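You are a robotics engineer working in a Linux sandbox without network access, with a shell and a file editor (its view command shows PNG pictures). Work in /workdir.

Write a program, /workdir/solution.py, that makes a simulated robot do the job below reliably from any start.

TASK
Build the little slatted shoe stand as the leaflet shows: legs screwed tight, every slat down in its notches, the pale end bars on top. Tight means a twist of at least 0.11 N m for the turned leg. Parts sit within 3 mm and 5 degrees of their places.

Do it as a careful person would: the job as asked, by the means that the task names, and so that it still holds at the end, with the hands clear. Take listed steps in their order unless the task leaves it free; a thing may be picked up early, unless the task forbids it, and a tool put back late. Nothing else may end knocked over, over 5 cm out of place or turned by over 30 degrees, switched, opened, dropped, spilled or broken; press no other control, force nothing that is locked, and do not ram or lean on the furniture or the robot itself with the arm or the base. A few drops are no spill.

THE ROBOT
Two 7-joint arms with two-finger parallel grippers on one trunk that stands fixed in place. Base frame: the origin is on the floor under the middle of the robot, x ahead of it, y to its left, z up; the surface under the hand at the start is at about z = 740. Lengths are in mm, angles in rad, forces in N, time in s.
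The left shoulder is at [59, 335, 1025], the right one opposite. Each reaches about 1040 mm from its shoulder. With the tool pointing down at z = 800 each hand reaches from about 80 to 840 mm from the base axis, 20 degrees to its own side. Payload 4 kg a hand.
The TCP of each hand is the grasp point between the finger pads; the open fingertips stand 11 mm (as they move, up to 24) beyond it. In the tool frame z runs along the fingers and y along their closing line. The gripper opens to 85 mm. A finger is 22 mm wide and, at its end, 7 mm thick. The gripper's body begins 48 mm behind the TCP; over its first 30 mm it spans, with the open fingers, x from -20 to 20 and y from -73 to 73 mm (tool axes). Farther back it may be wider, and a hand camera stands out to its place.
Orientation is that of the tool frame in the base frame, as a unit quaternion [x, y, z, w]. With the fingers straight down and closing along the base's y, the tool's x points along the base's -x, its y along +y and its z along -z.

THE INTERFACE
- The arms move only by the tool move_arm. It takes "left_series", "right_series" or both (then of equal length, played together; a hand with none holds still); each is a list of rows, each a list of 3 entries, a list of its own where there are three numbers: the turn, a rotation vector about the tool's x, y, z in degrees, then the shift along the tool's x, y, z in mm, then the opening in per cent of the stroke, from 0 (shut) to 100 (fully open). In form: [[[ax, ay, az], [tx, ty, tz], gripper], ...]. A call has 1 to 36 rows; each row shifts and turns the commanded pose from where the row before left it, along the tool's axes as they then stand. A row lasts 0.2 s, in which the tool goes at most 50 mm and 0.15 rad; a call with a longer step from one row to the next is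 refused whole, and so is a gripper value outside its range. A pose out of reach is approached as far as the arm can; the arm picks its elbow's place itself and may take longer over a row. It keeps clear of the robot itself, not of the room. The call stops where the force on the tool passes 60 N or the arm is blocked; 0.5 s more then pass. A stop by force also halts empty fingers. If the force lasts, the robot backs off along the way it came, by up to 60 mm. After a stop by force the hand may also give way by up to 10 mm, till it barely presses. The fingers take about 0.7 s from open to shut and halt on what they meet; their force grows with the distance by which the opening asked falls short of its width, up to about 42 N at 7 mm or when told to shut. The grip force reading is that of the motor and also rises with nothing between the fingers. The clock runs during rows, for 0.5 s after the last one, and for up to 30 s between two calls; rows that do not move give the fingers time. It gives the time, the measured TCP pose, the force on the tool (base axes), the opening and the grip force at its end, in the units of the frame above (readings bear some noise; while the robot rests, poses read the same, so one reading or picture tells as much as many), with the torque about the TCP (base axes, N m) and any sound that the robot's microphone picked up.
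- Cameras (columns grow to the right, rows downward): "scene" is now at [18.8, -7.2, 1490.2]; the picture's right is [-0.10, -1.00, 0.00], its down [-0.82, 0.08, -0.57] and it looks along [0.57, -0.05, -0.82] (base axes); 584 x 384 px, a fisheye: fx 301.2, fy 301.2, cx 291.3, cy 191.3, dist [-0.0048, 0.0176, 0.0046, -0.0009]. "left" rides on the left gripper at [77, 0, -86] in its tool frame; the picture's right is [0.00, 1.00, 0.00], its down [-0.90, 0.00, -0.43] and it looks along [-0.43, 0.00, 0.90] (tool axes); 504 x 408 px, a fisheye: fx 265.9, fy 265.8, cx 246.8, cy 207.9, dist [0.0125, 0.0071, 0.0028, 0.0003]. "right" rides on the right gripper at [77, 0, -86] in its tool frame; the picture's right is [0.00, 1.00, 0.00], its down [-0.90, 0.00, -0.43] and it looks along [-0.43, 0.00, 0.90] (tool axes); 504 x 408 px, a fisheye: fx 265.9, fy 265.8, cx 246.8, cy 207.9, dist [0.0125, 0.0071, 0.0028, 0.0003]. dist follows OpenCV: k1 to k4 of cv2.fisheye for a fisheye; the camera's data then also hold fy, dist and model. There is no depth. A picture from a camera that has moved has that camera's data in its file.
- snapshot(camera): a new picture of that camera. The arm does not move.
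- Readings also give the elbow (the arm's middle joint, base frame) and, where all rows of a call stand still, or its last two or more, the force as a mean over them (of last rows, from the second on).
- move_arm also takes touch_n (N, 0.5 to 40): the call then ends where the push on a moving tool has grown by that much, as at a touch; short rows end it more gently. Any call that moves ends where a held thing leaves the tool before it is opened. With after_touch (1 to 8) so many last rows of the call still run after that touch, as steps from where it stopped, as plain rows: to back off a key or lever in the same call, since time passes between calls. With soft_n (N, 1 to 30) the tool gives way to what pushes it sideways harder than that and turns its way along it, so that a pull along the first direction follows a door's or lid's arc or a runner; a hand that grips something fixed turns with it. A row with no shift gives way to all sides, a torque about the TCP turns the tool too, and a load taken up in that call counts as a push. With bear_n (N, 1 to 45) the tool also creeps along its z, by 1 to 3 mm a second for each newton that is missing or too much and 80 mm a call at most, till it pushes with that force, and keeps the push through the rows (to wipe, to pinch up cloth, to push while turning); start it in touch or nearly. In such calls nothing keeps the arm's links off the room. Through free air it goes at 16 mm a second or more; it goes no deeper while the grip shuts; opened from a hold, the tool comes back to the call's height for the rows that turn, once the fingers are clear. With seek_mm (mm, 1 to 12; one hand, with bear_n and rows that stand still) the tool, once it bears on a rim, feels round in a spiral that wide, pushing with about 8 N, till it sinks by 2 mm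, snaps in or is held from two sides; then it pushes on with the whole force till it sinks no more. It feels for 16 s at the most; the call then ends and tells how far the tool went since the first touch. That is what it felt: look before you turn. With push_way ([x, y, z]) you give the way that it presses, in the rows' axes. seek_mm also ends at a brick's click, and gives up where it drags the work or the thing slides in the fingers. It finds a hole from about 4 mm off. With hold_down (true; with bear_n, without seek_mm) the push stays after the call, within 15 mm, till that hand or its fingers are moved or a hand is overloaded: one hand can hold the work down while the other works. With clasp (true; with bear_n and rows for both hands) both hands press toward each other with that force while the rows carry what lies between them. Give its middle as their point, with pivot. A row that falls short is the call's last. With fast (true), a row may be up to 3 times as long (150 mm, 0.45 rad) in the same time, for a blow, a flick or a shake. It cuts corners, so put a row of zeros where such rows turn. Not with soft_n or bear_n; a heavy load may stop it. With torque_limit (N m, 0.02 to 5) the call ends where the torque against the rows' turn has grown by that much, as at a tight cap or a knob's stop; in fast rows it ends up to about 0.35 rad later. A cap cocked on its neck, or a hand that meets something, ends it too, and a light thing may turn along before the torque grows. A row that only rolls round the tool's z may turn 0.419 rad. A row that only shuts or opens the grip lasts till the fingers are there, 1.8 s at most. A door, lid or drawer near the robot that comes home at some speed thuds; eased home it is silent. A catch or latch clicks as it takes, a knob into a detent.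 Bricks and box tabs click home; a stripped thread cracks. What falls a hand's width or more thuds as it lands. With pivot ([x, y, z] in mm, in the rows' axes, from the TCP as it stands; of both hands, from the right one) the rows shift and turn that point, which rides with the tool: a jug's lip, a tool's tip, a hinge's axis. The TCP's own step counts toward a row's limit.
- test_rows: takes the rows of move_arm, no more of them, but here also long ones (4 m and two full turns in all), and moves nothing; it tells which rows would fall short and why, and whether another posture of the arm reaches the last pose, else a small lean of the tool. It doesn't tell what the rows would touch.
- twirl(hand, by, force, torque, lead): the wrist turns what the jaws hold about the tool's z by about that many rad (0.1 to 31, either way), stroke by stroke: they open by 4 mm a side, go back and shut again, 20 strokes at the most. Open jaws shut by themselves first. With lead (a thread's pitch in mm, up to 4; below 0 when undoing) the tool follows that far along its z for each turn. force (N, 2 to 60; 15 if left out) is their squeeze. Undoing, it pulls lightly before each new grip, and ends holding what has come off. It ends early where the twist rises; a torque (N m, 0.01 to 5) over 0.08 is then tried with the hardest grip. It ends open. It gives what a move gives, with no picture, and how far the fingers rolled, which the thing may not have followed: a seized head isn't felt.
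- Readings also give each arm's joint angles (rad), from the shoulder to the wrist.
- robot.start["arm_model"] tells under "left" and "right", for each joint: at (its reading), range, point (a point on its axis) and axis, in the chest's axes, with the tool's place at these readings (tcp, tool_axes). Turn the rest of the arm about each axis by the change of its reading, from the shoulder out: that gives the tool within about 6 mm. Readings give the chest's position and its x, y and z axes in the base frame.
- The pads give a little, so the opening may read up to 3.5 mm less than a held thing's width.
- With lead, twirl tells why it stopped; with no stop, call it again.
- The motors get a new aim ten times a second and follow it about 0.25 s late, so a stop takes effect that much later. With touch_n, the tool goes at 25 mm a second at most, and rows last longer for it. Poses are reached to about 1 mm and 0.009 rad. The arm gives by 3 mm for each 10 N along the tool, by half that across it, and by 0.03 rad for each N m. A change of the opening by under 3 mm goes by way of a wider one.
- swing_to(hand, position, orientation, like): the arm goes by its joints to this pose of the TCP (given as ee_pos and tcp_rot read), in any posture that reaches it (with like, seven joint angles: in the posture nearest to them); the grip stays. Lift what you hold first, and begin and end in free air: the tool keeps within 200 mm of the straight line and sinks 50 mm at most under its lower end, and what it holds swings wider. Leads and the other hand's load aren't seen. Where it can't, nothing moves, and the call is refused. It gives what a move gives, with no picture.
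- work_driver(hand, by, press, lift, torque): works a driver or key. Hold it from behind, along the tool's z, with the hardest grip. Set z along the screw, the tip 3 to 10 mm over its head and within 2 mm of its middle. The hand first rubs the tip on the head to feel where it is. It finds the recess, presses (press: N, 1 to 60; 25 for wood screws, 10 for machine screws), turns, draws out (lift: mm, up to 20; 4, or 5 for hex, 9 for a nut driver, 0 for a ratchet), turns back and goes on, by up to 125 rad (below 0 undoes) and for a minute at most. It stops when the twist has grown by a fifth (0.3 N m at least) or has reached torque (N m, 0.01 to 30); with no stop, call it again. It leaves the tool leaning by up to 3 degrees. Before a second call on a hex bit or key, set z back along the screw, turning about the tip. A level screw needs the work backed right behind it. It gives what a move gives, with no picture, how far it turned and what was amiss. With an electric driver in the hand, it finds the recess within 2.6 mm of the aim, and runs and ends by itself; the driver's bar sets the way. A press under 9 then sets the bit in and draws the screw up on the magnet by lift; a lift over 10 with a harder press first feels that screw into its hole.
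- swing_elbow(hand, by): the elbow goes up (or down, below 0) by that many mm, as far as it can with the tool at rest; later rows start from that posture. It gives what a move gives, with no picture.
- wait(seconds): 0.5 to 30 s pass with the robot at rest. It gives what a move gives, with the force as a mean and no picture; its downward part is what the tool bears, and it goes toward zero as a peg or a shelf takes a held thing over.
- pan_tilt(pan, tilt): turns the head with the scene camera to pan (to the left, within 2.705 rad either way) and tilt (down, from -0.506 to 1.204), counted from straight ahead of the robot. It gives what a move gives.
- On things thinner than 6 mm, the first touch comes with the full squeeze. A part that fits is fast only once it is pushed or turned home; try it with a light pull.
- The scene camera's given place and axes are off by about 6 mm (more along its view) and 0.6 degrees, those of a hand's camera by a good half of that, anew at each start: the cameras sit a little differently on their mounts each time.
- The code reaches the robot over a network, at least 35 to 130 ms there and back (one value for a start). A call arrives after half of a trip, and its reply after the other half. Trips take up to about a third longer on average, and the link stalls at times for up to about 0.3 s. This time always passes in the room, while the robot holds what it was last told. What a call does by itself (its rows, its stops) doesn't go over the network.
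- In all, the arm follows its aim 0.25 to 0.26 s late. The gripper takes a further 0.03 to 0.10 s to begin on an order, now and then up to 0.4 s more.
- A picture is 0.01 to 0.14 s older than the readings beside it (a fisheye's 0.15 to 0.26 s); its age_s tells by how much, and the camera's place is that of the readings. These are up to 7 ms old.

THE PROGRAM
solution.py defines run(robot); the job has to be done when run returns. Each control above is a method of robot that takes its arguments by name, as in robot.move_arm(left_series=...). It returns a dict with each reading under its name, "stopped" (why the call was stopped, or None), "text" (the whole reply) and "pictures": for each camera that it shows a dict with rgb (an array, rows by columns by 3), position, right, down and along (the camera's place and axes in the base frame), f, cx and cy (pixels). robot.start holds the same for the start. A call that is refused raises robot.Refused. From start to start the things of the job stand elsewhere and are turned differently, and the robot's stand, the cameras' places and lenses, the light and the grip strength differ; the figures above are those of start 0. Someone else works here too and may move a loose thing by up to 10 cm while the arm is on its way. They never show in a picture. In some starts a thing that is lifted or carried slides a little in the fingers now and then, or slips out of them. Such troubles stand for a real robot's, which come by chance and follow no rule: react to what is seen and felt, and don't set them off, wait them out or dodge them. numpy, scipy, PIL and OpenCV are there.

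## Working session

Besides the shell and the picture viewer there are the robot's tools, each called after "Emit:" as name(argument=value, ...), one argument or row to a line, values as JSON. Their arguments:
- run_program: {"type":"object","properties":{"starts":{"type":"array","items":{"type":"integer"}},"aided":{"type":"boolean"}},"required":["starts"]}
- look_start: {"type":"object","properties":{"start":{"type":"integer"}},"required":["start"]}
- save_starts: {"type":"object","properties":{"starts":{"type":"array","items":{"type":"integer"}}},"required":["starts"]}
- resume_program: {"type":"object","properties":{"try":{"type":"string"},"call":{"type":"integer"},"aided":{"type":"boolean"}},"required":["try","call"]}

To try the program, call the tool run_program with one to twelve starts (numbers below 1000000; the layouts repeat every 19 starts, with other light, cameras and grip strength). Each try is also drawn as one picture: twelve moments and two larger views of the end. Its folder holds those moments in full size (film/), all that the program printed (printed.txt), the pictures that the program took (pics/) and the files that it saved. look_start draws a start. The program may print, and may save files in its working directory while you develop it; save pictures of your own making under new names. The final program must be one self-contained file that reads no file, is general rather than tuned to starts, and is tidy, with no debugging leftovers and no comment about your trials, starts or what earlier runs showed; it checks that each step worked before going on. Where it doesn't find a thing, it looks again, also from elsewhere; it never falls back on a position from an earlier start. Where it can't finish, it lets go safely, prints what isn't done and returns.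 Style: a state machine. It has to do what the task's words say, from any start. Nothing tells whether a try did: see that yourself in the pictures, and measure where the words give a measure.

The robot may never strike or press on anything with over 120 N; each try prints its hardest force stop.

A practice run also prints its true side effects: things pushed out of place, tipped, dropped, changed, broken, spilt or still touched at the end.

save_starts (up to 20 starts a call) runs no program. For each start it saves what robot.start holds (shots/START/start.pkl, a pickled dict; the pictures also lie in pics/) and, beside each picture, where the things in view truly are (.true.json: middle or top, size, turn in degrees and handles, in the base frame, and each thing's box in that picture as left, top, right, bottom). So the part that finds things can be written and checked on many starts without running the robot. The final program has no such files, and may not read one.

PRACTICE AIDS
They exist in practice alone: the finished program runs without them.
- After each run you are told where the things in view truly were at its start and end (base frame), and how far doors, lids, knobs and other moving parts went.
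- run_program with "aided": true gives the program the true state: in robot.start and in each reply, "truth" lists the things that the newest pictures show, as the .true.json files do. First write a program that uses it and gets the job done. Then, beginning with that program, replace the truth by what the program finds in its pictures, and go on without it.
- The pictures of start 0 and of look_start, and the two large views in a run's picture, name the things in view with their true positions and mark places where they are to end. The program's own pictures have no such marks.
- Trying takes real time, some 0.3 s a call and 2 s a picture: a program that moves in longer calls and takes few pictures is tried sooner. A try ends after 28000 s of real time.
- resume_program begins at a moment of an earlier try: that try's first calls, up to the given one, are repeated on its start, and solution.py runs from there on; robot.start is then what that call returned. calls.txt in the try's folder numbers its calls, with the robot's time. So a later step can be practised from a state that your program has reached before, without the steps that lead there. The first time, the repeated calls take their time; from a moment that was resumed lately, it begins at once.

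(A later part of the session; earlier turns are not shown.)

```bash
cd /workdir; cat src/c_scene.py
```

```text
# ------------------------------------------------------------------------------------------ scene

@dataclass(eq=False)
class Place:
    """Where a part belongs, counted from the frame."""
    name: str
    shape: Shape
    pose: np.ndarray
    depth: float                # how far the part sinks from where it could catch on a rim
    seated: np.ndarray = None   # the pose in which the part was seen there


def leaflet_steps():
    shoulder = BLOCK_TOP + LEG_SHOULDER
    dowel = LEG_LENGTH - LEG_SHOULDER
    across = np.pi / 2
    return [
        [Place(f"lower slat {i + 1}", SLAT, pose(x, 0, 7 - NOTCH_DEPTH, across), NOTCH_DEPTH)
         for i, x in enumerate(LOWER_NOTCHES)],
        [Place(f"leg {i + 1}", LEG, pose(x, y, BLOCK_TOP), STUD_TOP - BLOCK_TOP) for i, (x, y) in enumerate(STUDS)],
        [Place(f"rail {i + 1}", RAIL, pose(0, y, shoulder + 11, np.pi * (y > 0)), dowel)
         for i, y in enumerate((STUD_Y, -STUD_Y))],
        [Place(f"upper slat {i + 1}", SLAT, pose(x, 0, shoulder + 22 + 7 - NOTCH_DEPTH, across), NOTCH_DEPTH)
         for i, x in enumerate(UPPER_NOTCHES)],
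        [Place(f"end bar {i + 1}", BAR, pose(x, 0, shoulder + 22 + 6.5, across), dowel - 22)
         for i, x in enumerate((-STUD_X, STUD_X))]]


def tidied(shape, T):
    """Of the poses that look the same, the one with z most upward; a lying leg gets its x upward."""
    if shape is LEG:
        return T @ pose(yaw=np.arctan2(T[2, 1], T[2, 0]) if tilt_of(T) > deg(20) else -yaw_of(T))
    return T @ pose(roll=np.pi) if shape is not RAIL and T[2, 2] < 0 else T


def overlap(one, other):
    """The share of a thing that lies well inside another."""
    if norm(one.middle - other.middle) > norm(one.shape.half) + norm(other.shape.half):
        return 0.0
    points = apply(inverse(other.pose) @ one.pose, np.vstack([one.shape.skin, one.shape.core]))
    return (box_distance(points, other.shape.bulk).min(1) < -2.5).mean()


class Scene:
    """What is known of the table: the furniture, the stand so far and the loose parts."""

    def __init__(self, frame, mat):
        self.frame, self.mat, self.leaflet = Thing(FRAME, frame), Thing(MAT, mat), Thing(LEAFLET, mat)
        self.steps = leaflet_steps()
        self.places = [place for step in self.steps for place in step]
        self.loose = []
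        self.suspects = []      # parts that the last search may have seen, each with its merit
        self.blocked = []       # points of the mat where a part could not be set down

    def built(self, *shapes):
        return [Thing(place.shape, self.frame.pose @ place.seated) for place in self.places
                if place.seated is not None and (place.shape in shapes or not shapes)]

    def finished(self, shift):
        """The table as it will be in the end, if the frame is drawn by this shift."""
        scene = Scene(shifted(self.frame.pose, *shift), self.mat.pose)
        for place in scene.places:
            place.seated = place.pose
        return scene

    def things(self, *but):
        return [thing for thing in (self.frame, self.leaflet, *self.built(), *self.loose) if thing not in but]

    def open_places(self):
        """The places still empty in the first step of the leaflet that isn't done."""
        empty = ([place for place in step if place.seated is None] for step in self.steps)
        return next((places for places in empty if places), [])

    def missing(self, shape):
        needed = sum(place.shape is shape and place.seated is None for place in self.places)
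        return needed - sum(thing.shape is shape for thing in self.loose)

    def all_found(self, held=None):
        return sum(self.missing(shape) for shape in PARTS) <= (held is not None)

    def ceiling(self):
        """The height that things may reach whose places aren't known: a standing leg, or a part on the stand."""
        return self.frame.pose[2, 3] + LEG_LENGTH + 22 if self.built(LEG) else MAT_Z + LEG_LENGTH

    def ground(self, points, margin=2.0):
        """The height of the mat or the table under these points; before the table's edge it is lower."""
        local = apply(inverse(self.mat.pose), points)
        on_mat = (np.abs(local[..., :2]) < MAT.half[:2] + margin).all(-1)
        return np.where(on_mat, MAT_Z, np.where(local[..., 1] < TABLE_TOP[1, 1] + RIM + margin, TABLE_Z, TABLE_Z - 20))

    def from_stand(self, part):
        """How far a part lies outside the room that the stand takes up."""
        return box_distance(apply(inverse(self.frame.pose), part.skin), FOOTPRINT).min()

    def astray(self, part):
        """Whether a part lies in the stand or on other things, with one end or altogether."""
        raised = part.middle[2] - part.rest_height > MAT_Z + 4
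        return (raised or self.from_stand(part) < -10) and not self.on_stud(part)

    def clash(self, part, shifts, but=None):
        """By how much a part gets into other things when it is moved by any of these shifts."""
        others = [thing for thing in self.things(part, but, self.leaflet)
                  if norm((thing.middle - part.middle)[:2]) < norm(thing.shape.half) + norm(part.shape.half) + 120]
        return max(max(overlap(part.moved(shift), other) for shift in shifts) - overlap(part, other)
                   for other in others) if others else 0.0

    def way_out(self, part, but=None):
        """The least shift after which nothing keeps a part from being lifted; None if there is none."""
        across = unit(np.cross(part.axis, (0, 0, 1)))
        ways = [way for way in (part.axis, -part.axis, across, -across) if way[2] > -0.05]
        shifts = [np.zeros(3)] + [length * way for length in (15, 30, 45, 60) for way in ways]
        for allowed, shift in itertools.product((0.004, 0.03), shifts):
            if self.clash(part, [shift / 2, *(shift + (0, 0, z) for z in range(0, 200, 10))], but) <= allowed:
                return shift
        return None

    def chart(self, cell):
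        corners = apply(self.mat.pose, box_skin([TABLE_TOP], 1e4))[:, :2]
        return Chart(corners.min(0) - 30, corners.max(0) + 30, cell)

    def cloud(self, but, near, radius):
        """The points on all things that lie within the radius of a place."""
        clouds = [thing.skin for thing in self.things(but)
                  if norm(thing.middle - near) < radius + norm(thing.shape.half)]
        points = np.vstack([np.zeros((0, 3)), *clouds])
        return points[norm(points - near, axis=1) < radius]

    def heights(self, chart, things, margin):
        """A map of the things' heights, spread by the margin."""
        image = np.zeros(chart.grid.shape[:2], np.float32)
        for thing in things:
            points = thing.skin
            np.maximum.at(image, chart.cells(points), points[:, 2])
        size = 2 * int(np.ceil(margin / chart.cell)) + 1
        return cv2.dilate(image, cv2.getStructuringElement(cv2.MORPH_ELLIPSE, (size, size)))

    # Measuring the stand

    def target(self, place):
        """The pose that a part has to take; an upper slat goes where the rails' notches are seen to be."""
        T, rails = self.frame.pose @ place.pose, self.built(RAIL)
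        if place.shape is RAIL:         # a little outward on its dowels, which leaves the slats more room
            return T @ pose(y=-0.4)
        if place.shape is SLAT and len(rails) == 2:
            near, far = (apply(rail.pose, (side * place.pose[0, 3], 0, 0)) for side, rail in zip((-1, 1), rails))
            return pose(*(near + far)[:2] / 2, T[2, 3], np.arctan2(*(near - far)[1::-1]))
        return T

    def locate_stand(self, views, in_front=()):
        """Fits the frame with what is fixed on it; tells whether it was found, or None if the views can't tell."""
        filled = [place for place in self.places if place.seated is not None]
        covered = set(self.steps[3]) <= set(filled)     # then the upper slats' edges stand in for those they hide
        fixed = [place for place in filled if place.shape in (LEG, RAIL) or covered and place not in self.steps[0]]
        riders = [Thing(place.shape, place.seated) for place in fixed]
        others = [Thing(place.shape, self.frame.pose @ place.seated) for place in filled if place not in fixed]

        def attempt(x, shift, turn, passes):
            return fit(views, FRAME, self.frame.pose @ pose(x), slack((shift, shift, 0.01), (0.01, 0.01, turn)),
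                       [*in_front, *others, *self.loose], passes, riders)

        for search in ((3, 1, FINE), (10, 4, (("rgb", 12), *WIDE))):
            found = attempt(0, *search)
            if not found.good(0.68):        # lengthwise, it may have caught on the edges next to the right ones
                other = max((attempt(x, *search) for x in (-4, 4)), key=lambda each: each.score)
                found = other if other.good(found.score + 0.08, 100) else found
            if found.good(0.6, 25) or found.good(0.5, 150):
                self.frame.pose = found.pose
                return True
        return False if found.count > 100 and found.score < 0.35 else None

    def search_stand(self, views):
        """Looks for the stand farther from where it was; tells whether it was found."""
        before = self.frame.pose
        chart = Chart(before[:2, 3] - 330, before[:2, 3] + 330, 3.0)
        image = chart.hull(views, [view.clear for view in views], "red", before[2, 3])
        for x, y, yaw in chart.matches(image, STAND_TEMPLATE, 0.4, 4):
            self.frame.pose = pose(x, y, before[2, 3], yaw + np.pi * (np.cos(yaw - yaw_of(before)) < 0))
            if self.locate_stand(views):
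                return True
        self.frame.pose = before
        return False

    def locate_built(self, views, place, freedom=None, in_front=()):
        """Fits the part at a place, beginning where it was last seen or else where it belongs."""
        seated, place.seated = place.seated, None
        guess = self.target(place) if seated is None else self.frame.pose @ seated
        freedom = SEATED[place.shape is LEG] if freedom is None else freedom
        found = fit(views, place.shape, guess, freedom, [*in_front, *self.things()], FINE)
        if len(views) > 1 and self.objections(views, Thing(place.shape, found.pose)) > 0.9:
            found.score = 0.0
        place.seated = seated
        return found

    def locate_rails(self, views, in_front):
        """Follows the rails, which have a little play on their dowels."""
        for place in self.places:
            if place.shape is RAIL and place.seated is not None:
                found = self.locate_built(views, place, slack((0.7, 0.7, 0.3), (0.3, 0.1, 0.3)), in_front)
                if found.good(0.6, 60):
                    self.seat(place, found.pose)

    def seat(self, place, T, rise=np.inf):
        """Records a part at its place if this pose is near enough to it, with neither end higher than `rise`."""
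        error = to_twist(inverse(self.frame.pose @ place.pose) @ T)
        if norm(error[:2]) > 2.4 or not -5.0 < error[2] < 3.0 or norm(error[3:]) > deg(4):
            return False
        if error[2] + abs(error[4]) * place.shape.half[0] > rise:
            return False
        place.seated = place.pose if place.shape is LEG else place.pose @ pose(*error[:2], yaw=error[5])
        return True

    def exposed_places(self):
        """The filled places on which no later part has been put, or over which none lies."""
        first = 3 if any(place.seated is not None for place in self.steps[3]) else 2 if self.built(RAIL) else 0
        return [place for step in self.steps[first:] for place in step if place.seated is not None]

    def still_seated(self, views, place):
        """Only a clear view of the place counts against the part."""
        found = self.locate_built(views, place)
        if found.good(0.68, 120) and place.shape is not LEG:
            return self.seat(place, found.pose, END_RISE)
        return found.count < 120 or found.good()

    def on_stud(self, thing):
        """The open place on whose stud this leg stands, if any."""
        return next((place for place in self.open_places() if place.shape is thing.shape is LEG
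                     and norm((thing.pose - self.target(place))[:3, 3]) < 9 and tilt_of(thing.pose) < deg(10)), None)

    def claim_places(self, views):
        """Looks for missing parts at the open places. A leg there still counts as loose, until it is tight."""
        for place in self.open_places():
            middle, known = apply(self.target(place), place.shape.centre), self.loose
            self.loose = [thing for thing in known if norm(thing.middle - middle) > 9]
            found = self.locate_built(views, place) if self.missing(place.shape) > 0 else Fit(place.pose)
            if found.good(0.68, 60) and place.shape is LEG:
                failures = sum(thing.failures for thing in known if thing not in self.loose)
                self.loose.append(Thing(LEG, found.pose, failures))
            elif not (found.good(0.68, 60) and self.seat(place, found.pose, END_RISE)):
                self.loose = known

    # Finding the loose parts

    def measure(self, views, thing, guesses, freedom, passes=COARSE):
        """Fits a part in the few views that show most of it from near by."""
        others = self.things(thing)
        points = apply(guesses[0], thing.shape.edges[::5, :3])

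        def worth(view):
            seen = view.shows(view.project(points)) & ~view.hidden(points, others)
            return seen.mean() / norm(view.eye - points.mean(0)) ** 2

        chosen = sorted(views, key=worth, reverse=True)[:4]
        fits = [fit(chosen, thing.shape, guess, freedom, others, passes) for guess in guesses]
        fits = sorted(fits, key=lambda each: each.weight)[-3:]
        found = max((self.rested(chosen, thing.shape, each, others) for each in fits), key=lambda each: each.weight)
        turn = notch_turn(chosen, found.pose, others) if thing.shape is RAIL and found.good(0.4) else None
        if turn is None:
            return found
        return self.rested(chosen, RAIL, fit(chosen, RAIL, found.pose @ turn, STILL[False], others, FINE), others)

    def rested(self, views, shape, found, others):
        """Fits again with the part flat, if it lies nearly so and its middle is over the highest ground under it."""
        T = found.pose
        points = apply(T, shape.skin)
        ground, level = self.ground(points, -2.0), self.ground(apply(T, shape.centre), -2.0)
        axis = np.eye(3)[np.abs(T[2, :3]).argmax()]
        up = axis * np.sign(T[2, :3])
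        if not found.good(0.4):
            return found
        if ground.max() > level or points[:, 2].min() > level + 5 or T[2, :3] @ up < 0.97:
            sunk = np.clip((ground - points[:, 2]).max() - 0.5, 0, 3)
            return Fit(shifted(T, z=sunk), found.score, found.count)
        T = T @ from_twist(np.r_[0, 0, 0, np.cross(up, T[2, :3])])
        T = shifted(T, z=level - apply(T, shape.skin)[:, 2].min())
        return fit(views, shape, T, slack(2.05 - 2 * axis, 0.05 + 2 * axis), others, FINE)

    def suspect(self, views, shape, guesses, freedom, passes=COARSE):
        """Fits a part that may lie at one of these guesses. A plain case is taken at once, a doubtful one noted."""
        thing = Thing(shape, guesses[0])
        if self.missing(shape) <= 0 or any(overlap(thing, other) > 0.3 for other in self.things()):
            return
        found = self.measure(views, thing, guesses, freedom, passes)
        if found.good(0.5) and not found.good(0.85):
            thing.pose = found.pose
            slid = [thing.moved(shift * thing.axis).pose for shift in (0, -12, -6, 6, 12)]
            found = max(found, self.measure(views, thing, slid, freedom / 2, WIDE[1:]), key=lambda each: each.score)
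        thing.pose = tidied(shape, found.pose)
        if found.good(0.5, 50) and thing.skin[:, 2].min() > TABLE_Z - 4:
            self.suspects.append((found.score - self.objections(views, thing), thing))
            self.adopt(0.8)

    def adopt(self, least):
        """Takes the suspects with at least this merit into the scene, the best first, as far as they have room."""
        for merit, thing in sorted(self.suspects, key=lambda suspect: -suspect[0]):
            if merit >= least and self.missing(thing.shape) > 0:
                if all(overlap(thing, other) < 0.06 for other in self.things()):
                    self.loose.append(thing)

    def objections(self, views, thing):
        """What speaks against a part: that the views show another colour there or no table, or that it floats."""
        core, others, rim = apply(thing.pose, thing.shape.core), self.things(thing), self.rim()
        wrong, outside = [], []
        for view in views:
            pixels = view.project(core)
            pixels = pixels[view.shows(pixels) & ~view.hidden(core, others)]
            if len(pixels):
                wrong += list(sample(view.maps[thing.shape.colour], pixels) < 0.4)
                outside += list(sample(view.region(rim).astype(np.float32), pixels) < 0.5)
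        usual = 0.08 if thing.shape in (LEG, BAR) else 0.01
        if not wrong:
            return 1.0
        return 1.5 * max(np.mean(wrong) - usual, 0) + 0.3 * max(np.mean(outside) - 0.35, 0) + 0.15 * self.floats(thing)

    def floats(self, thing):
        """Whether a part lacks anything to rest on, on one side of its middle or the other."""
        points = thing.skin
        room = points[:, 2] - self.ground(points)
        for other in self.things(thing):
            room = np.minimum(room, box_distance(apply(inverse(other.pose), points), other.shape.bulk).min(1))
        places = (points[room < 4] - thing.middle)[:, :2] @ thing.axis[:2]
        return not places.min(initial=np.inf) < 10 or not places.max(initial=-np.inf) > -10

    def rim(self):
        corners = [(*TABLE_TOP[ends, [0, 1]], TABLE_Z - MAT_Z) for ends in ([0, 0], [1, 0], [1, 1], [0, 1])]
        return apply(self.mat.pose, np.vstack(polygon(corners, 40)[::-1])[:, :3])

    def masks(self, views, colour=None):
        """For each view, the part of it that shows the table inside its rim and nothing known (of this colour)."""
        known = [thing for thing in self.things() if colour is None or thing.shape.colour in (colour, None)]
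        return [view.shadow(known) & view.region(self.rim()) for view in views]

    def find_standing_legs(self, views, chart):
        masks = self.masks(views)
        image = known_mean([chart.hull(views, masks, "red", MAT_Z + z, 2) for z in (20, 40, 60, 80)], 2)
        for x, y, _ in chart.matches(image * self.on_table(chart), POST_TEMPLATE, 0.3, 14, turns=1):
            guess = pose(x, y, self.ground((x, y, 0)))
            self.suspect(views, LEG, [guess], slack((8, 8, 4), (2, 2, 0.01)))

    def find_lying(self, views, chart, shape, length, width, turns, floor):
        fuse = chart.mean if shape is BAR else chart.hull
        image = fuse(views, self.masks(views), shape.colour, MAT_Z + 5)
        for x, y, yaw in chart.matches(image, stick_template(length, width), floor, self.missing(shape) + 6):
            guesses = [self.laid(shape, pose(x, y, 0, yaw) @ turn @ pose(*-shape.centre)) for turn in turns]
            self.suspect(views, shape, guesses, slack(6, (12, 4, 5)) if shape is not LEG else slack(8, (5, 5, 0.01)))

    def find_fallen(self, views, shape):
        """Looks for a part in any pose, also on other things, by the colour that they don't account for."""
        chart = self.chart(5.0)
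        levels = np.arange(TABLE_Z + 5, TABLE_Z + 250, chart.cell)
        masks = self.masks(views, shape.colour)
        hull = np.array([chart.hull(views, masks, shape.colour, z, 2) for z in levels])
        space = Space(chart, levels, np.nan_to_num(3 * hull - 2) * self.on_table(chart))
        for middle, axis in space.sticks(LEG_SHOULDER if shape is LEG else 2 * shape.half[0], self.missing(shape) + 2):
            aligned = pose(*middle, np.arctan2(axis[1], axis[0]), -np.arcsin(axis[2]))
            guesses = [aligned @ pose(x) @ attitude for x in (0, -14, 14) for attitude in FALLEN[shape]]
            self.suspect(views, shape, guesses, slack(8, (5, 5, 0.01) if shape is LEG else (15, 5, 5)))

    def find_on_stand(self, views, shape):
        """Looks for a part that lies about level on the stand, by the edges that the stand doesn't account for."""
        middle = self.frame.middle
        chart = Chart(middle[:2] - 280, middle[:2] + 280, 2.0)
        views = sorted(views, key=lambda view: norm(view.eye - middle))[:12]
        masks = [view.off_edges([thing for thing in self.things(self.leaflet) if self.from_stand(thing) < 100])
                 for view in views]
        length, width, height = (LEG_SHOULDER, 28, 14) if shape is LEG else 2 * shape.half
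        decks = {round(thing.skin[:, 2].max()) for thing in self.built()} | {round(self.frame.pose[2, 3])}
        for z in decks:
            image = chart.mean(views, masks, "edge", z + height)
            image *= np.abs(apply(inverse(self.frame.pose), np.dstack([chart.grid, image]))[..., 1]) < 130
            for x, y, yaw in chart.matches(image, outline_template(length, width), 0.15, 3):
                level = pose(x, y, z + (height if shape is LEG else height / 2), yaw)
                guesses = [level @ attitude for attitude in FALLEN[shape] if shape is LEG or abs(attitude[2, 2]) > 0.9]
                self.suspect(views, shape, guesses, slack(5, (4, 4, 0.01) if shape is LEG else (10, 4, 4)), WIDE)

    def find_at_places(self, views):
        """Looks for parts that lie askew at open places."""
        for place in self.open_places():
            if place.shape is not LEG:
                guesses = [shifted(self.target(place), z=z) @ pose(roll=deg(roll))
                           for z, roll in ((5, 0), (3, 12), (3, -12), (place.depth, 0))]
                self.suspect(views, place.shape, guesses, slack(4, (8, 4, 3)), WIDE)

    def find_strays(self, views):
        """Looks in all ways for the parts that don't simply lie on the table, and takes the likeliest."""
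        self.find_at_places(views)
        for shape, search in itertools.product(PARTS, (self.find_fallen, self.find_on_stand)):
            if self.missing(shape) > 0:
                search(views, shape)
        self.adopt(0.66)

    def on_table(self, chart):
        local = apply(inverse(self.mat.pose), np.dstack([chart.grid, chart.grid[..., 0] * 0]))
        return ((local > TABLE_TOP[0]) & (local < TABLE_TOP[1])).all(-1)

    def laid(self, shape, T, margin=2.0):
        """The pose moved up or down until the part rests at the ground's mean height."""
        points = apply(T, shape.skin)
        return shifted(T, z=self.ground(points, margin).mean() - points[:, 2].min())

    def refresh(self, view, part):
        """Measures a part from near by; tells whether it and the things round it are still there."""
        turns = attitudes((0,), (0, 180) if part.shape is RAIL else (0,))
        found = self.measure([view], part, [part.pose @ turn for turn in turns], STILL[part.shape is LEG], COARSE[1:])
        if not found.good(0.6):
            return False
        part.pose = found.pose
        if part.shape is SLAT and tilt_of(part.pose) < deg(5):      # its rounded edges each show as two
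            part.pose = fit([view], SLAT, part.pose, slack((1, 1, 0.01), (0.01, 0.01, 1)), self.things(part), OUTLINE).pose
        return True

    def settle(self, view, part):
        """Takes a part that has just been set down back into the scene; a tipped one has fallen over."""
        T, shape = part.pose, part.shape
        guesses = [T]
        if shape is not LEG and abs(T[2, 1]) > 0.3:
            roll = np.arctan2(T[2, 1], T[2, 2])
            flat = T @ pose(roll=np.trunc(roll / (np.pi / 2)) * np.pi / 2 - roll)
            guesses = [self.laid(shape, shifted(flat, *(shift * unit(T[:2, 1])))) for shift in (-16, -8, 0, 8, 16)]
        found = self.measure([view], part, guesses, slack(5, (3, 3, 0.01 if shape is LEG else 5)))
        if found.good(0.6):
            part.pose = tidied(shape, found.pose)
            self.loose.append(part)
        return found.good(0.6)

    def find_parts(self, views):
        """Checks the parts known so far against new views, and looks for all others."""
        for thing in list(self.loose):
            found = self.measure(views, thing, [thing.pose], STILL[thing.shape is LEG], FINE)
            thing.pose = tidied(thing.shape, found.pose)
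            if not found.good(0.55, 50):
                self.loose.remove(thing)
        chart, self.suspects = self.chart(2.0), []
        if self.missing(LEG) > 0:
            self.find_standing_legs(views, chart)
        for shape, *search in LYING:
            if self.missing(shape) > 0:
                self.find_lying(views, chart, shape, *search)
        self.adopt(0.72)


END_RISE = 3.5      # views from several sides tell an end that is this high from one that is down
SEATED = {False: slack(2.0, (1.5, 1.5, 1.5)), True: slack((1, 1, 3), (0.5, 0.5, 0.01))}
STILL = {False: slack(2.5, (3, 1.5, 2)), True: slack(2.5, (1.5, 1.5, 0.01))}
LYING = [(RAIL, 334, 28, attitudes((0, 180), (0, 15, -15, 90, -90, 180)), 0.5),
         (SLAT, 133, 26, attitudes((0,), (0, 25, -25, 90)), 0.5),
         (BAR, 154, 28, attitudes((0,), (0, 25, -25, 90)), 0.3),
         (LEG, 117, 26, [turn @ pose(21) @ pose(pitch=np.pi / 2) for turn in attitudes((0, 180), (0,))], 0.5),
         (SLAT, 133, 16, attitudes((0,), (90, 0, 25, -25)), 0.35)]
FALLEN = {SLAT: attitudes((0,), (0, 35, -35, 90)), BAR: attitudes((0,), (0, 35, -35, 90)),
          RAIL: attitudes((0, 180), (0, 45, -45, 90, -90, 135, -135, 180)),
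          LEG: [turn @ pose(pitch=np.pi / 2) @ pose(z=-LEG_SHOULDER / 2) for turn in attitudes((0, 180), (0,))]}


def find_mat(views, near):
    chart = Chart(near[:2] - (500, 750), near[:2] + (500, 750), 6.0)
    image = chart.mean(views, [view.clear for view in views], "table", TABLE_Z)
    guesses = [pose(x, y, MAT_Z, yaw) for x, y, yaw in chart.matches(image, MAT_TEMPLATE, 0.2, 1, turns=36)]
    guesses.append(pose(near[0], near[1], MAT_Z, np.pi / 2))
    passes = [("colour", reach) for reach in (30, 20, 10, 5, 3)]
    fits = [fit(views, MAT, guess, slack((40, 40, 0.01), (0.01, 0.01, 4)), passes=passes) for guess in guesses]
    return max(fits, key=lambda each: each.score)
```

```bash
cd /workdir; cat src/d_arm.py
```

```text
# ------------------------------------------------------------------------------------------- arms

STROKE = 85.0
UPPER_ARM, FOREARM = 421.0, 314.0
WRIST_LENGTH = 309.5        # from the wrist's centre to the TCP
WRIST_BEND = 2.0            # at its stop
FULL_REACH = 730.0          # from the shoulder to the wrist's centre
EASY_REACH = 712.0
DOWN = pose(pitch=np.pi)
MAT_AREA = np.stack(np.meshgrid(np.arange(280, 800, 12.0), np.arange(-450, 450, 12.0), [MAT_Z]), -1).reshape(-1, 3)


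class Mishap(Exception):
    """A step did not go as planned."""


def pointing(x, y, z, yaw, lean=0.0, roll=0.0):
    """A tool pose from angles in degrees; at yaw 0 it points down with its camera toward the robot."""
    return pose(x, y, z, deg(yaw)) @ DOWN @ pose(pitch=deg(lean), roll=deg(roll))


class Link:
    """The robot with its latest readings."""

    def __init__(self, robot):
        self.robot, self.readings = robot, dict(robot.start)
        self.mounts = {}

    def call(self, name, **arguments):
        try:
            reply = getattr(self.robot, name)(**arguments)
        except self.robot.Refused as refusal:
            raise Mishap(f"{name} was refused: {refusal}")
        self.readings.update(reply)
        return reply

    def view(self, camera, tool=None, width=None):
        picture = self.call("snapshot", camera=camera)["pictures"][camera]
        return View(picture, camera, self.mounts.get(camera, np.eye(4)), MAT_AREA, tool, width)


class Arm:
    """One arm: its readings, the pose that it was last told (aim) and the part in its fingers."""

    def __init__(self, link, name):
        self.link, self.name = link, name
        self.side = 1 if name == "left" else -1
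        shoulder = link.readings["arm_model"][name]["point"][1]
        self.shoulder = link.readings["chest position"] + np.array(shoulder) @ link.readings["chest axes"]
        self.opening = STROKE
        self.held = None        # a Thing whose pose is counted from the tool
        self.take_bearings()

    def read(self, name):
        return np.array(self.link.readings[f"{self.name}_{name}"], float)

    @property
    def width(self):
        return float(self.read("width"))

    @property
    def tool(self):
        result = pose(*self.read("ee_pos"))
        result[:3, :3] = Rotation.from_quat(self.read("tcp_rot")).as_matrix()
        return result

    def view(self):
        return self.link.view(self.name, self.tool, self.width)

    def take_bearings(self):
        """After a move that the robot ended itself, the aim is known only as well as the tool follows it."""
        self.aim = self.tool

    def sharpen_aim(self):
        """In free air the tool scatters round the true aim, so each reading there refines it."""
        self.aim = self.aim @ from_twist(np.repeat((0.45, 0.2), 3) * to_twist(inverse(self.aim) @ self.tool))

    # Reach

    def wrist(self, tools):
        """The way from the shoulder to the wrist's centre."""
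        return tools[..., :3, 3] - WRIST_LENGTH * tools[..., :3, 2] - self.shoulder

    def stretch(self, tools):
        """How far the arm reaches out. A wrist bent to its stop counts as the full reach."""
        way = self.wrist(tools)
        length = norm(way, axis=-1)
        cosine = (FOREARM ** 2 + length ** 2 - UPPER_ARM ** 2) / (2 * FOREARM * length)
        rise = np.arcsin(way[..., 2] / length) - np.arccos(np.clip(cosine, -1, 1))      # of the forearm
        outward = (unit(way[..., :2]) * tools[..., :2, 2]).sum(-1)
        bend = np.arccos(np.clip(np.cos(rise) * outward + np.sin(rise) * tools[..., 2, 2], -1, 1))
        return np.maximum(length, FULL_REACH + 300 * (bend - WRIST_BEND))

    def bearing(self, tools):
        """About which way the forearm points, seen from above."""
        way = self.wrist(tools)
        return np.arctan2(way[..., 1], way[..., 0]) - self.side * deg(10)

    def roll_joint(self, tools):
        """About where the last joint stands at these poses; beyond its stop the elbow has to swing out."""
        yaw = np.arctan2(-tools[..., 1, 0] - tools[..., 0, 1], tools[..., 1, 1] - tools[..., 0, 0])
        return (self.side * (self.bearing(tools) - yaw) + deg(340)) % (2 * np.pi) - deg(160)

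    def strain(self, tools):
        """How awkward these poses are for the arm; infinite where it can't take them."""
        stretch, joint = self.stretch(tools), np.degrees(self.roll_joint(tools))
        tilt = np.degrees(np.arccos(np.clip(-tools[..., 2, 2], -1, 1)))
        cost = np.maximum(stretch - 680, 0) / 12 + np.maximum(np.abs(joint) - 150, 0) / 10 + tilt / 12
        possible = (stretch < EASY_REACH + 8) & (tilt < 62) & (joint > -150) & (joint < 190)
        possible &= (norm(self.wrist(tools), axis=-1) > 265) & (self.side * tools[..., 1, 3] > -280)
        return np.where(possible, cost, np.inf)

    def overturned(self):
        """Whether the upper arm has swung over the shoulder, where its joints soon come to their ends."""
        first, second, third = self.read("joint angles")[:3]
        return second < 0 or max(abs(first), abs(third)) > 2.0

    def within_reach(self, tool, reach=EASY_REACH):
        """The pose, drawn toward the shoulder if it lies too far out."""
        inward = unit(self.shoulder[:2] - tool[:2, 3])
        while self.stretch(tool) > reach:
            tool = shifted(tool, *(4 * inward))
        return tool

    # Motion

    def between(self, start, goal, step, turn):
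        """Poses from the start to the goal that turn the way which the last joint allows."""
        def split(tool, joint):
            x, y, z, w = Rotation.from_matrix((tool @ DOWN)[:3, :3]).as_quat()
            expected = self.bearing(tool) + self.side * (np.pi - joint)
            yaw = expected + (2 * np.arctan2(z, w) - expected + np.pi) % (2 * np.pi) - np.pi
            return np.r_[tool[:3, 3], yaw, to_twist(pose(yaw=-yaw) @ tool @ DOWN)[3:]]

        first, last = split(start, self.read("joint angles")[6]), split(goal, self.roll_joint(goal))
        change = last - first
        if norm(to_twist(inverse(start) @ goal)[3:]) < 0.2 and norm(change[:3]) < 120:
            change[3] = (change[3] + np.pi) % (2 * np.pi) - np.pi
        count = int(np.ceil(max(norm(change[:3]) / step, (abs(change[3]) + norm(change[4:])) / turn, 1)))
        return [pose(*at[:4]) @ from_twist(np.r_[0, 0, 0, at[4:]]) @ DOWN
                for at in first + np.linspace(0, 1, count + 1)[1:, None] * change]

    def rows(self, start, poses):
        twists = [to_twist(inverse(a) @ b) for a, b in zip([start, *poses], poses)]
        return [[np.degrees(each[3:]).tolist(), each[:3].tolist(), 100 * self.opening / STROKE] for each in twists]

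    def play(self, poses, **options):
        """Runs through the poses, a row for each; tells whether a touch ended that early."""
        for first in range(0, len(poses), 36):
            start, batch = self.aim, poses[first:first + 36]
            reply = self.link.call("move_arm", **{f"{self.name}_series": self.rows(start, batch)}, **options)
            stopped = reply["stopped"] or ("out of reach" in reply["text"] and "out of reach")
            touched = bool(stopped) and "as much as was asked" in stopped
            self.aim = batch[-1]
            if touched:
                way = unit(batch[-1][:3, 3] - start[:3, 3])
                self.aim = shifted(self.aim, *(way * ((self.tool - self.aim)[:3, 3] @ way)))
            elif stopped:
                self.take_bearings()
            self.check_hold()
            if touched:
                return True
            if stopped:
                raise Mishap(f"the {self.name} arm: {stopped}")
        return False

    def check_hold(self):
        if self.held and self.width < 5:
            lost, self.held = self.held, None
            raise Mishap(f"the {lost.shape.name} slipped out of the {self.name} hand")

    def move(self, *goals, step=40.0, wary=False):
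        """Goes straight from goal to goal and eases into the last; if wary, it is slow and stops at a touch."""
        poses = [self.aim]
        for goal in goals:
            if np.abs(goal - poses[-1]).max() > 1e-6:
                change = to_twist(inverse(poses[-1]) @ goal)
                count = int(np.ceil(max(norm(change[:3]) / step, norm(change[3:]) / 0.14)))
                poses += [poses[-1] @ from_twist(change * (i + 1) / count) for i in range(count)]
        if len(poses) > 1:
            back = to_twist(inverse(poses[-1]) @ poses[-2])
            poses[-1:] = [poses[-1] @ from_twist(back * share) for share in (0.45, 0.15, 0.04, 0.0)]
        if self.play(poses[1:] or poses, **({"touch_n": 8.0} if wary else {})):
            self.move(shifted(self.aim, z=40))
            raise Mishap(f"the {self.name} hand met something on its way")
        self.sharpen_aim()

    def rise(self, height):
        """Goes straight up by this much, or as far as the arm reaches."""
        poses = [shifted(self.aim, z=z) for z in np.linspace(0, height, 7)]
        self.move(next((tool for tool in poses[::-1] if self.stretch(tool) < FULL_REACH - 3), self.aim), step=12.0)

    def creep(self, goal, step):
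        self.play(self.between(self.aim, goal, step, 0.1))
        self.sharpen_aim()

    def swing(self, goal):
        """Goes to the goal by the joints, into the plain posture with the elbow up."""
        plain = [-self.side * self.bearing(goal), 0.4, 0.0, 1.4, 0.0, 1.3, self.roll_joint(goal)]
        self.link.call("swing_to", hand=self.name, position=goal[:3, 3].tolist(), like=[float(q) for q in plain],
                       orientation=Rotation.from_matrix(goal[:3, :3]).as_quat().tolist())
        self.take_bearings()
        self.check_hold()

    def feel(self, goal, force, step=2.0):
        """Goes slowly to the goal; tells whether it touched something on the way."""
        return self.play(self.between(self.aim, goal, step, 0.02), touch_n=force)

    def feel_down(self, goal, force, step=2.0):
        """The same for a goal straight below, over which the tool first sets itself exactly."""
        above = shifted(goal, z=(self.aim - goal)[2, 3])
        return self.play([above, *self.between(above, goal, step, 0.02)], touch_n=force)

    def glide(self, *goals):
        """Goes very slowly from goal to goal, without cutting the corners."""
        poses = [self.aim]
        for goal in goals:
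            poses += [*self.between(poses[-1], goal, 1.0, 0.025), goal]
        self.play(poses[1:])

    def grip(self, opening):
        self.opening = min(opening, STROKE)
        self.play([self.aim])
```

```bash
cd /workdir; cat src/e_planner.py
```

```text
# --------------------------------------------------------------------------------------- planning

LOOK_HEIGHT = 70.0      # of the tool over a grasp, for the last look at the part
HOVER = 9.0             # of a part over the rim of its place
RELEASE = 5.0           # by which the fingers open to let go


# A slat's way into its notches, where the walls guide it. Each stage tells how far the slat's lowest corner is
# moved toward its end and toward its side, and by how many degrees the slat is pitched and rolled about it.
ENTRY = [(-3.0, -2.2, 2.2, 13),     # one end rests on its notch's floor, the other on the rim
         (1.5, -2.2, 2.2, 13),      # slid against the notch's back
         (2.0, -2.2, 0, 13),        # the other end is down too
         (1.2, 1.0, 0, 9.5),        # slid against the notches' sides
         (1.2, 1.5, 0, 6),
         (1.0, 1.0, 0, 0)]          # flat


def entering(target, stage, end, side):
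    """A slat's pose at a stage of its entry; end and side are the signs of its lowest corner."""
    along, across, pitch, roll = stage
    corner = SLAT.half * (end, side, -1)
    tilt = pose(end * along, side * across, 0, 0, end * deg(pitch), -side * deg(roll))
    return target @ pose(*corner) @ tilt @ pose(*-corner)


def leg_grasps(toppled):
    """At its shoulder, from where it can be stood up and screwed on; a lying leg also round its belly."""
    grasps = []
    for yaw, lean in itertools.product(range(0, 360, 180 if toppled else 30), (0, 15, -15, 30, -30, 45, -45, 55, -55)):
        tip = pose(0, 0, LEG_SHOULDER - 10, deg(yaw)) @ DOWN @ pose(pitch=deg(lean))
        grasps.append((tip @ pose(z=-14 if abs(lean) < 40 else -19), abs(lean) / 15))
    for yaw, lean in itertools.product((0, 180) if toppled else (), (90, -90, 70, -70, 110, -110, 125, -125)):
        grasps.append((pose(0, 0, 65, deg(yaw)) @ DOWN @ pose(pitch=deg(lean)) @ pose(z=-17), abs(abs(lean) - 90) / 15))
    return grasps


def stick_grasps(shape, attitude):
    """Across a slat, rail or bar: at several places, leans and depths."""
    grasps, half = [], np.abs(attitude[:3, :3] @ shape.half)
    spread, above = (22.0, 7.0) if shape is RAIL else (12.0, 3.0)
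    for yaw, lean, offset, rise in itertools.product((0, 180), range(-30, 31, 10), range(-3, 4), (0, 2.5, 5, 9, 13)):
        tip = above + rise + 11 * np.sin(deg(abs(lean))) - half[2]
        if tip < half[2] - 3:
            tool = inverse(attitude) @ pose(offset * spread, 0, tip, deg(yaw)) @ DOWN @ pose(pitch=deg(lean))
            tool = tool @ pose(z=-24)
            sees_end_face = shape is SLAT and abs(apply(tool, CAMERA)[0]) > half[0]
            grasps.append((tool, abs(lean) / 12 + abs(offset) ** 1.3 * 0.7 + rise / 1.5 + 1.5 * sees_end_face))
    return grasps


def grasps_of(part):
    """Tool poses on a part, counted from the part, and a cost for each."""
    grasps = leg_grasps(part.toppled) if part.shape is LEG else stick_grasps(part.shape, part.attitude)
    return np.array([tool for tool, _ in grasps]), np.array([cost for _, cost in grasps])


def like_turns(shape, T):
    """The turns about the vertical after which a part at this pose fills the same place."""
    return [0.0] if Thing(shape, T).toppled else shape.turns


@dataclass
class Plan:
    arm: Arm
    part: Thing
    grasp: np.ndarray       # the tool's pose, counted from the part
    opening: float
    target: np.ndarray      # the part's pose at its place or at a free spot
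    turn: float             # about the vertical, to the one of its like poses that the part takes there
    place: Place            # None at a free spot


@dataclass
class Drag:
    arm: Arm
    part: Thing
    tool: np.ndarray        # with the shut fingertips on the part
    shift: np.ndarray


class Planner:
    """Chooses parts, hands and grasps, and finds ways over the table."""

    def __init__(self, scene, arms):
        self.scene, self.arms = scene, arms
        self.known = {}     # what has been worked out for parts and their grasps, while the scene stays the same

    def gap(self, tool, width, but=None):
        """The least room that the hand has at this pose."""
        skin = apply(tool, hand_skin(round(width)))
        skin = skin[skin[:, 2] < MAT_Z + 10]
        room = (skin[:, 2] - self.scene.ground(skin)).min(initial=10.0) + 1.0
        if room < 0:
            return room
        points = self.scene.cloud(but, apply(tool, (0, 0, -130)), 240)
        points = apply(inverse(tool), points[points[:, 2] > tool[2, 3] - 50])
        distances = box_distance(points[(np.abs(points[:, :2]) < (115, 83)).all(1)], hand_boxes(width))
        distances[:, 4:] -= 3.0     # all but the fingers' ends keep further off
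        return min(room, distances.min(initial=np.inf))

    def opening(self, tool, part, spares=(22, 14, 9, 6)):
        """The widest opening that leaves room round the fingers on a part, and its cost."""
        if self.gap(tool, part.grip_width, part) > 2.0:
            for rank, spare in enumerate(spares):
                if self.gap(tool, part.grip_width + spare, part) > min(spare / 3, 3.0):
                    return part.grip_width + spare, 0.7 * rank
        return None, np.inf

    def way_out(self, part):
        if part not in self.known:
            self.known[part] = self.scene.way_out(part) if part in self.scene.loose else np.zeros(3)
        return self.known[part]

    def pick_opening(self, part, index, tool):
        """The same for one of the part's grasps, if the way down to it is free too."""
        if (part, index) not in self.known:
            opening, cost = self.opening(tool, part)
            out = self.way_out(part)
            way = [((0, 0, 35), opening), ((0, 0, LOOK_HEIGHT), STROKE), ((0, 0, 2 * LOOK_HEIGHT), STROKE),
                   (out, part.grip_width)]
            free = opening and out is not None and all(self.gap(shifted(tool, *at), width, part) > 0 for at, width in way)
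            self.known[part, index] = (opening, cost) if free else (None, np.inf)
        return self.known[part, index]

    def entry_side(self, arm, target, grasp):
        """The side toward which a slat is best rolled on its entry; None if the hand can do neither."""
        costs = {}
        for side in (-1, 1):
            first = np.array([entering(target, ENTRY[0], end, side) @ grasp for end in (-1, 1)])
            strain = arm.strain(shifted(first, z=NOTCH_DEPTH + HOVER)).max()
            gap = self.gap(shifted(entering(target, ENTRY[3], 1, side) @ grasp, z=1.5), 2 * SLAT.half[1])
            if strain < np.inf and gap > -0.5:
                costs[side] = strain - 2 * min(gap, 3.0)
        return min(costs, key=costs.get, default=None)

    def pick_costs(self, part, arm):
        """The part's grasps and what each costs this arm, with a little chance in it once a grasp has failed."""
        grasps, costs = grasps_of(part)
        picks = part.pose @ grasps
        costs = costs + arm.strain(picks) + part.failures * np.random.default_rng(part.failures).uniform(1, 3, len(costs))
        costs += 3 * ramp(arm.stretch(shifted(picks, z=220)), EASY_REACH, FULL_REACH + 15)   # to clear the stand
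        return grasps, np.where(arm.stretch(shifted(picks, z=LOOK_HEIGHT)) < FULL_REACH - 4, costs, np.inf)

    def options(self, parts, goals, active):
        """All plans that are within reach, each with its cost and the number of its grasp, the cheapest first."""
        options = []
        for part, arm in itertools.product(parts, self.arms):
            grasps, costs = self.pick_costs(part, arm)
            for target, place in goals:
                for turn in like_turns(part.shape, target):
                    puts = shifted(turned(target, turn) @ grasps, z=HOVER + (place.depth if place else 0))
                    total = costs + arm.strain(puts) + (arm is not active) + norm(part.middle[:2] - target[:2, 3]) / 150
                    total += np.abs(arm.roll_joint(puts) - arm.roll_joint(part.pose @ grasps)) / 2
                    if place and part.shape is LEG:     # it is screwed on with the tool on its axis
                        total[grasps[:, 2, 2] > -0.999] = np.inf
                    options += [(total[i], i, Plan(arm, part, grasps[i], None, target, turn, place))
                                for i in np.flatnonzero(total < np.inf)]
        return sorted(options, key=lambda option: option[0])

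    def can_put(self, plan):
        grasp = pose(yaw=plan.turn) @ plan.grasp
        if self.opening(turned(plan.target, plan.turn) @ plan.grasp, plan.part, (RELEASE,))[0] is None:
            return False
        return not (plan.place and plan.part.shape is SLAT) or bool(self.entry_side(plan.arm, plan.target, grasp))

    def plan(self, parts, goals, active=None):
        """The cheapest way to bring one of the parts to one of the goals, each a pose and its place or None."""
        best, limit, misfits = None, np.inf, 0
        for cost, index, plan in self.options(parts, goals, active):
            if cost >= limit or misfits > 300:
                break
            plan.opening, extra = self.pick_opening(plan.part, index, plan.part.pose @ plan.grasp)
            if cost + extra < limit:
                if self.can_put(plan):
                    best, limit = plan, cost + extra
                else:
                    misfits += 1
        return best

    def can_take(self, part, spare=6, but=None, tries=None):
        """Whether some hand reaches the part and has room to grasp it."""
        grasps, costs = grasps_of(part)[0], np.min([self.pick_costs(part, arm)[1] for arm in self.arms], axis=0)
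        picks = (part.pose @ grasps[i] for i in np.argsort(costs)[:tries] if costs[i] < np.inf)
        return any(self.gap(pick, part.grip_width + spare, but or part) > min(spare / 3, 4.0) for pick in picks)

    def free_spots(self, part, near, attitude=np.eye(4), rooms=(30, 14, 5)):
        """Poses on the mat with room all round for this part: the roomiest first, then the nearest to a place."""
        scene, chart, shape = self.scene, self.scene.chart(5.0), part.shape
        taken = np.dstack([scene.heights(chart, scene.things(part), room) > 0 for room in rooms])
        yaws = (90, 0) if shape in (SLAT, BAR) else (0,) if shape is LEG and attitude[2, 2] > 0.5 else (0, 90, 180, 270)
        spots = []
        for x, y, yaw in itertools.product(range(-420, 421, 30), range(-240, 261, 25), yaws):
            spot = scene.laid(shape, scene.mat.pose @ pose(x, y, 0, deg(yaw)) @ attitude, np.inf)
            points = apply(spot, shape.skin[::3])
            tightness = taken[chart.cells(points)].any(0).sum()
            blocked = any(norm(spot[:2, 3] - point[:2]) < 70 for point in scene.blocked)
            if tightness < len(rooms) and not blocked and scene.ground(points, -8.0).min() == MAT_Z:
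                spots.append((1000 * tightness + norm(spot[:2, 3] - near[:2]), spot))
        return [spot for _, spot in sorted(spots, key=lambda each: each[0])]

    def tipped(self, part, spot):
        """The pose at a spot from which a part that lies on its side falls a quarter turn toward upright."""
        turns = part.quarter_turns
        half = part.shape.half[[2, 1] if turns % 2 else [1, 2]]
        roll = -turns * np.pi / 2 + np.sign(turns) * (np.arctan2(*half) + deg(12))
        return self.scene.laid(part.shape, spot @ pose(roll=roll), np.inf)

    def before_stand(self):
        return self.scene.frame.middle[:2] * (1, 0.5) - (170, 0)

    def plan_tidying(self, strays, active):
        """Takes away one of the parts that have fallen on the stand or on other parts, the highest first."""
        for part in sorted(strays, key=lambda each: 30 * each.failures - each.middle[2]):
            found = part.failures < 4 and self.plan_relay(part, self.before_stand(), [], active)
            if found:
                return found
        return None

    def plan_building(self, parts, goals, active):
        """Brings one of the parts to one of the goals, or else a step nearer to that."""
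        found = self.plan([part for part in parts if not (part.quarter_turns or part.toppled)], goals, active)
        for part in sorted(parts, key=lambda each: norm(each.middle - self.scene.frame.middle) + 200 * each.failures):
            near = part.middle if part.quarter_turns else self.before_stand()
            found = found or self.plan_relay(part, near, goals, active)
        return found

    def plan_relay(self, part, near, goals, active):
        """Moves a part to a free spot, from which it can be brought to one of the goals or turned further upright."""
        if self.way_out(part) is None or not self.can_take(part):
            return None
        spots = self.free_spots(part, near)[:120:3]
        for spot in spots:
            found = self.plan([part], [(self.tipped(part, spot) if part.quarter_turns else spot, None)], active)
            if found and (part.quarter_turns or not goals or self.plan([Thing(part.shape, spot)], goals)):
                return found
        if part.toppled or part.quarter_turns:      # it has to lie in another place or direction first
            ends = [(spot if part.toppled else self.tipped(part, spot), None) for spot in spots[::4]]
            for spot in self.free_spots(part, near, part.attitude)[:200:3]:
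                found = self.plan([Thing(part.shape, spot)], ends) and self.plan([part], [(spot, None)], active)
                if found:
                    return found
        return None

    def plan_clearing(self, shape, shift, active):
        """Moves a part out of the frame's way, or from where the stand would come to hem it in before its turn."""
        scene, ahead = self.scene, Planner(self.scene.finished(shift), self.arms)

        def in_way(part, room):
            distance = ahead.scene.from_stand(part)
            return (distance < min(room, scene.from_stand(part) - 1)
                    or distance < 100 and part.shape is not shape and not ahead.can_take(part, 30, tries=25))

        for part in scene.loose:
            if not (part.quarter_turns or part.toppled) and part.failures < 3 and in_way(part, 8):
                spots = (spot for spot in self.free_spots(part, part.middle, rooms=[30])
                         if not in_way(Thing(part.shape, spot), 40))
                found = self.plan([part], [(spot, None) for spot in itertools.islice(spots, 8)], active)
                if found:
                    return found
        return None

    def plan_put_away(self, arm, failures):
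        """Finds a free spot for the part that the hand holds, however it holds it."""
        part, grasp = Thing(arm.held.shape, arm.tool @ arm.held.pose, failures), inverse(arm.held.pose)
        untilted = Thing(part.shape, DOWN @ arm.held.pose).attitude
        for attitude in (np.eye(4), untilted):
            for spot in self.free_spots(part, part.middle, attitude):
                tools = {turn: turned(spot, turn) @ grasp for turn in like_turns(part.shape, spot)}
                strains = {turn: arm.strain(shifted(tool, z=HOVER)) for turn, tool in tools.items()}
                turn = min(strains, key=strains.get)
                if strains[turn] < np.inf and self.gap(tools[turn], arm.width + RELEASE) > 0:
                    return Plan(arm, part, grasp, arm.width + RELEASE, spot, turn, None)
        return None

    def plan_drag(self, parts):
        """Finds how to draw a part that is hemmed in, under the shut fingertips, to where a hand can take it."""
        scene = self.scene
        parts = [part for part in parts if part.shape is not LEG or part.toppled]
        for length, part, angle in itertools.product((20, 35, 55, 80, 120), parts, range(0, 360, 30)):
            shift = length * unit(pose(yaw=deg(angle))[:3, :3] @ part.axis * (1, 1, 0))
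            moved = part.moved(shift)
            if scene.ground(moved.middle, -25.0) < TABLE_Z or overlap(moved, scene.leaflet) > 0:
                continue
            if scene.clash(part, np.linspace(0.1, 1, 6)[:, None] * shift) > 0.004 or not self.can_take(moved, 14, part, 60):
                continue
            found = scene.way_out(moved, part) is not None and self.drag_by(part, shift)
            if found:
                return found
        return None

    def drag_by(self, part, shift):
        """Where and how a hand can press on a part to draw it by this shift."""
        length, drags = part.shape.half.max(), []
        for arm, yaw, lean, share in itertools.product(self.arms, range(0, 360, 30), (0, 20, -20, 35, -35),
                                                       (0, 0.4, -0.4, 0.8, -0.8)):
            x, y, z = part.middle + share * length * part.axis
            tool = pointing(x, y, z + part.rest_height, yaw, lean)
            tool = tool @ pose(11 * np.sign(tool[2, 0]) * (lean != 0), 0, -fingertip(0))    # with the tips' lower edge
            drags.append((arm.strain(shifted(tool, z=30)) + arm.strain(shifted(tool, *shift)) + 8 * abs(share),
                          Drag(arm, part, tool, shift)))
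        way = [(0, 0, 0), shift / 2, shift, (0, 0, 70), (0, 0, 140), shift + (0, 0, 70), shift + (0, 0, 140)]
        return next((drag for cost, drag in sorted(drags, key=lambda each: each[0])
                     if cost < np.inf and all(self.gap(shifted(drag.tool, *at), 0, part) > 1 for at in way)), None)

    def stud_stretches(self, shift):
        """How far the nearer arm has to reach for each leg, if the frame is drawn by this shift."""
        frame = shifted(self.scene.frame.pose, *shift)
        tools = np.array([frame @ pose(x, y, BLOCK_TOP + LEG_SHOULDER + 25) @ DOWN for x, y in STUDS])
        return np.min([arm.stretch(tools) for arm in self.arms], axis=0)

    def frame_shift(self, leeway, obstacles):
        """The least shift of the frame that brings all studs within easy reach, as far as there is room."""
        frame = self.scene.frame.pose
        points = np.vstack([thing.skin for thing in (self.scene.leaflet, *obstacles)])
        points = points[box_distance(apply(inverse(frame), points), FOOTPRINT)[:, 0] < leeway + 10]

        def gap(shift):
            return box_distance(apply(inverse(shifted(frame, *shift)), points), FOOTPRINT).min(initial=np.inf)

        def cost(shift):
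            return max(self.stud_stretches(shift).max() - (EASY_REACH - 4), 0) + 0.01 * norm(shift) + 2 * shift.any()

        least = min(gap((0, 0)), 8.0)
        shifts = np.array(list(itertools.product(range(-40, 1, 4), range(-40, 41, 4))), float)
        return min((shift for shift in shifts if norm(shift) <= max(leeway, 0) and min(gap(shift), gap(shift / 2)) >= least),
                   key=cost)

    def frame_grasp(self):
        """The hand and its grasp for drawing the frame, if possible at the end with the farthest stud; or None."""
        frame, end = self.scene.frame, STUDS[self.stud_stretches((0, 0)).argmax()][0]
        options = []
        for arm, x, yaw in itertools.product(self.arms, (end, -end), (-90, 90)):
            grasp = pose(x, 0, -13, deg(yaw)) @ DOWN @ pose(z=-24)
            cost = arm.strain(shifted(frame.pose @ grasp, z=LOOK_HEIGHT)) + 50 * (x != end)
            if cost < np.inf and self.gap(frame.pose @ grasp, 38, frame) > 2:
                options.append((cost, (arm, grasp)))
        return min(options, key=lambda option: option[0], default=(0, None))[1]

    def ways(self, arm, goal, floor):
        """Ways on which the hand and its part clear all things, the roomiest first, each with its margin."""
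        scene, chart = self.scene, self.scene.chart(5.0)
        points = hand_skin(round(max(arm.width, arm.opening)))
        if arm.held:
            points = np.vstack([points, arm.held.skin])
        legs = [thing for thing in scene.loose if thing.shape is LEG and not thing.toppled]
        straight = [arm.aim, *arm.between(arm.aim, goal, 35.0, 0.135)]
        bow = np.sin(np.linspace(0, np.pi, len(straight)))[:, None] * unit(arm.shoulder[:2] - goal[:2, 3])
        for round_legs, margin, over in ((110, 25, 20), (40, 20, 15), (10, 8, 8)):
            heights = np.maximum(scene.heights(chart, scene.things(), margin), scene.heights(chart, legs, round_legs))
            heights = np.maximum(heights, max(floor, MAT_Z))
            for detour in (0, 80, 160):
                poses = np.array([shifted(tool, *(detour * way)) for tool, way in zip(straight, bow)])
                clouds = [apply(tool, points) for tool in poses]
                z = poses[:, 2, 3] + [max((heights[chart.cells(each)] + over - each[:, 2]).max(), 0) for each in clouds]
                z = np.max([z, np.r_[z[1:], z[-1]], np.r_[z[0], z[:-1]]], axis=0)
                poses[:, 2, 3] = np.minimum(np.maximum.accumulate(z), np.maximum.accumulate(z[::-1])[::-1])
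                yield poses, margin

    def route(self, arm, goal, floor=0.0):
        """Poses that lift the hand over all things and bring it straight down to the goal, as far as it reaches."""
        reach, too_far = max(FULL_REACH - 3, arm.stretch(arm.aim) + 1, arm.stretch(goal) + 1), []
        for poses, margin in self.ways(arm, goal, floor):
            if arm.stretch(poses).max() < reach:
                return [*poses, goal]
            too_far.append((arm.stretch(poses).max() - reach - margin / 2, poses))
        excess, poses = min(too_far, key=lambda way: way[0])
        if excess > 0 and not floor:
            raise Mishap(f"the {arm.name} arm has no free way to its goal")
        poses = [*arm.between(arm.aim, poses[0], 20.0, 0.1), *poses[1:], *arm.between(poses[-1], goal, 20.0, 0.1)]
        return [arm.within_reach(tool, reach) for tool in poses]
```

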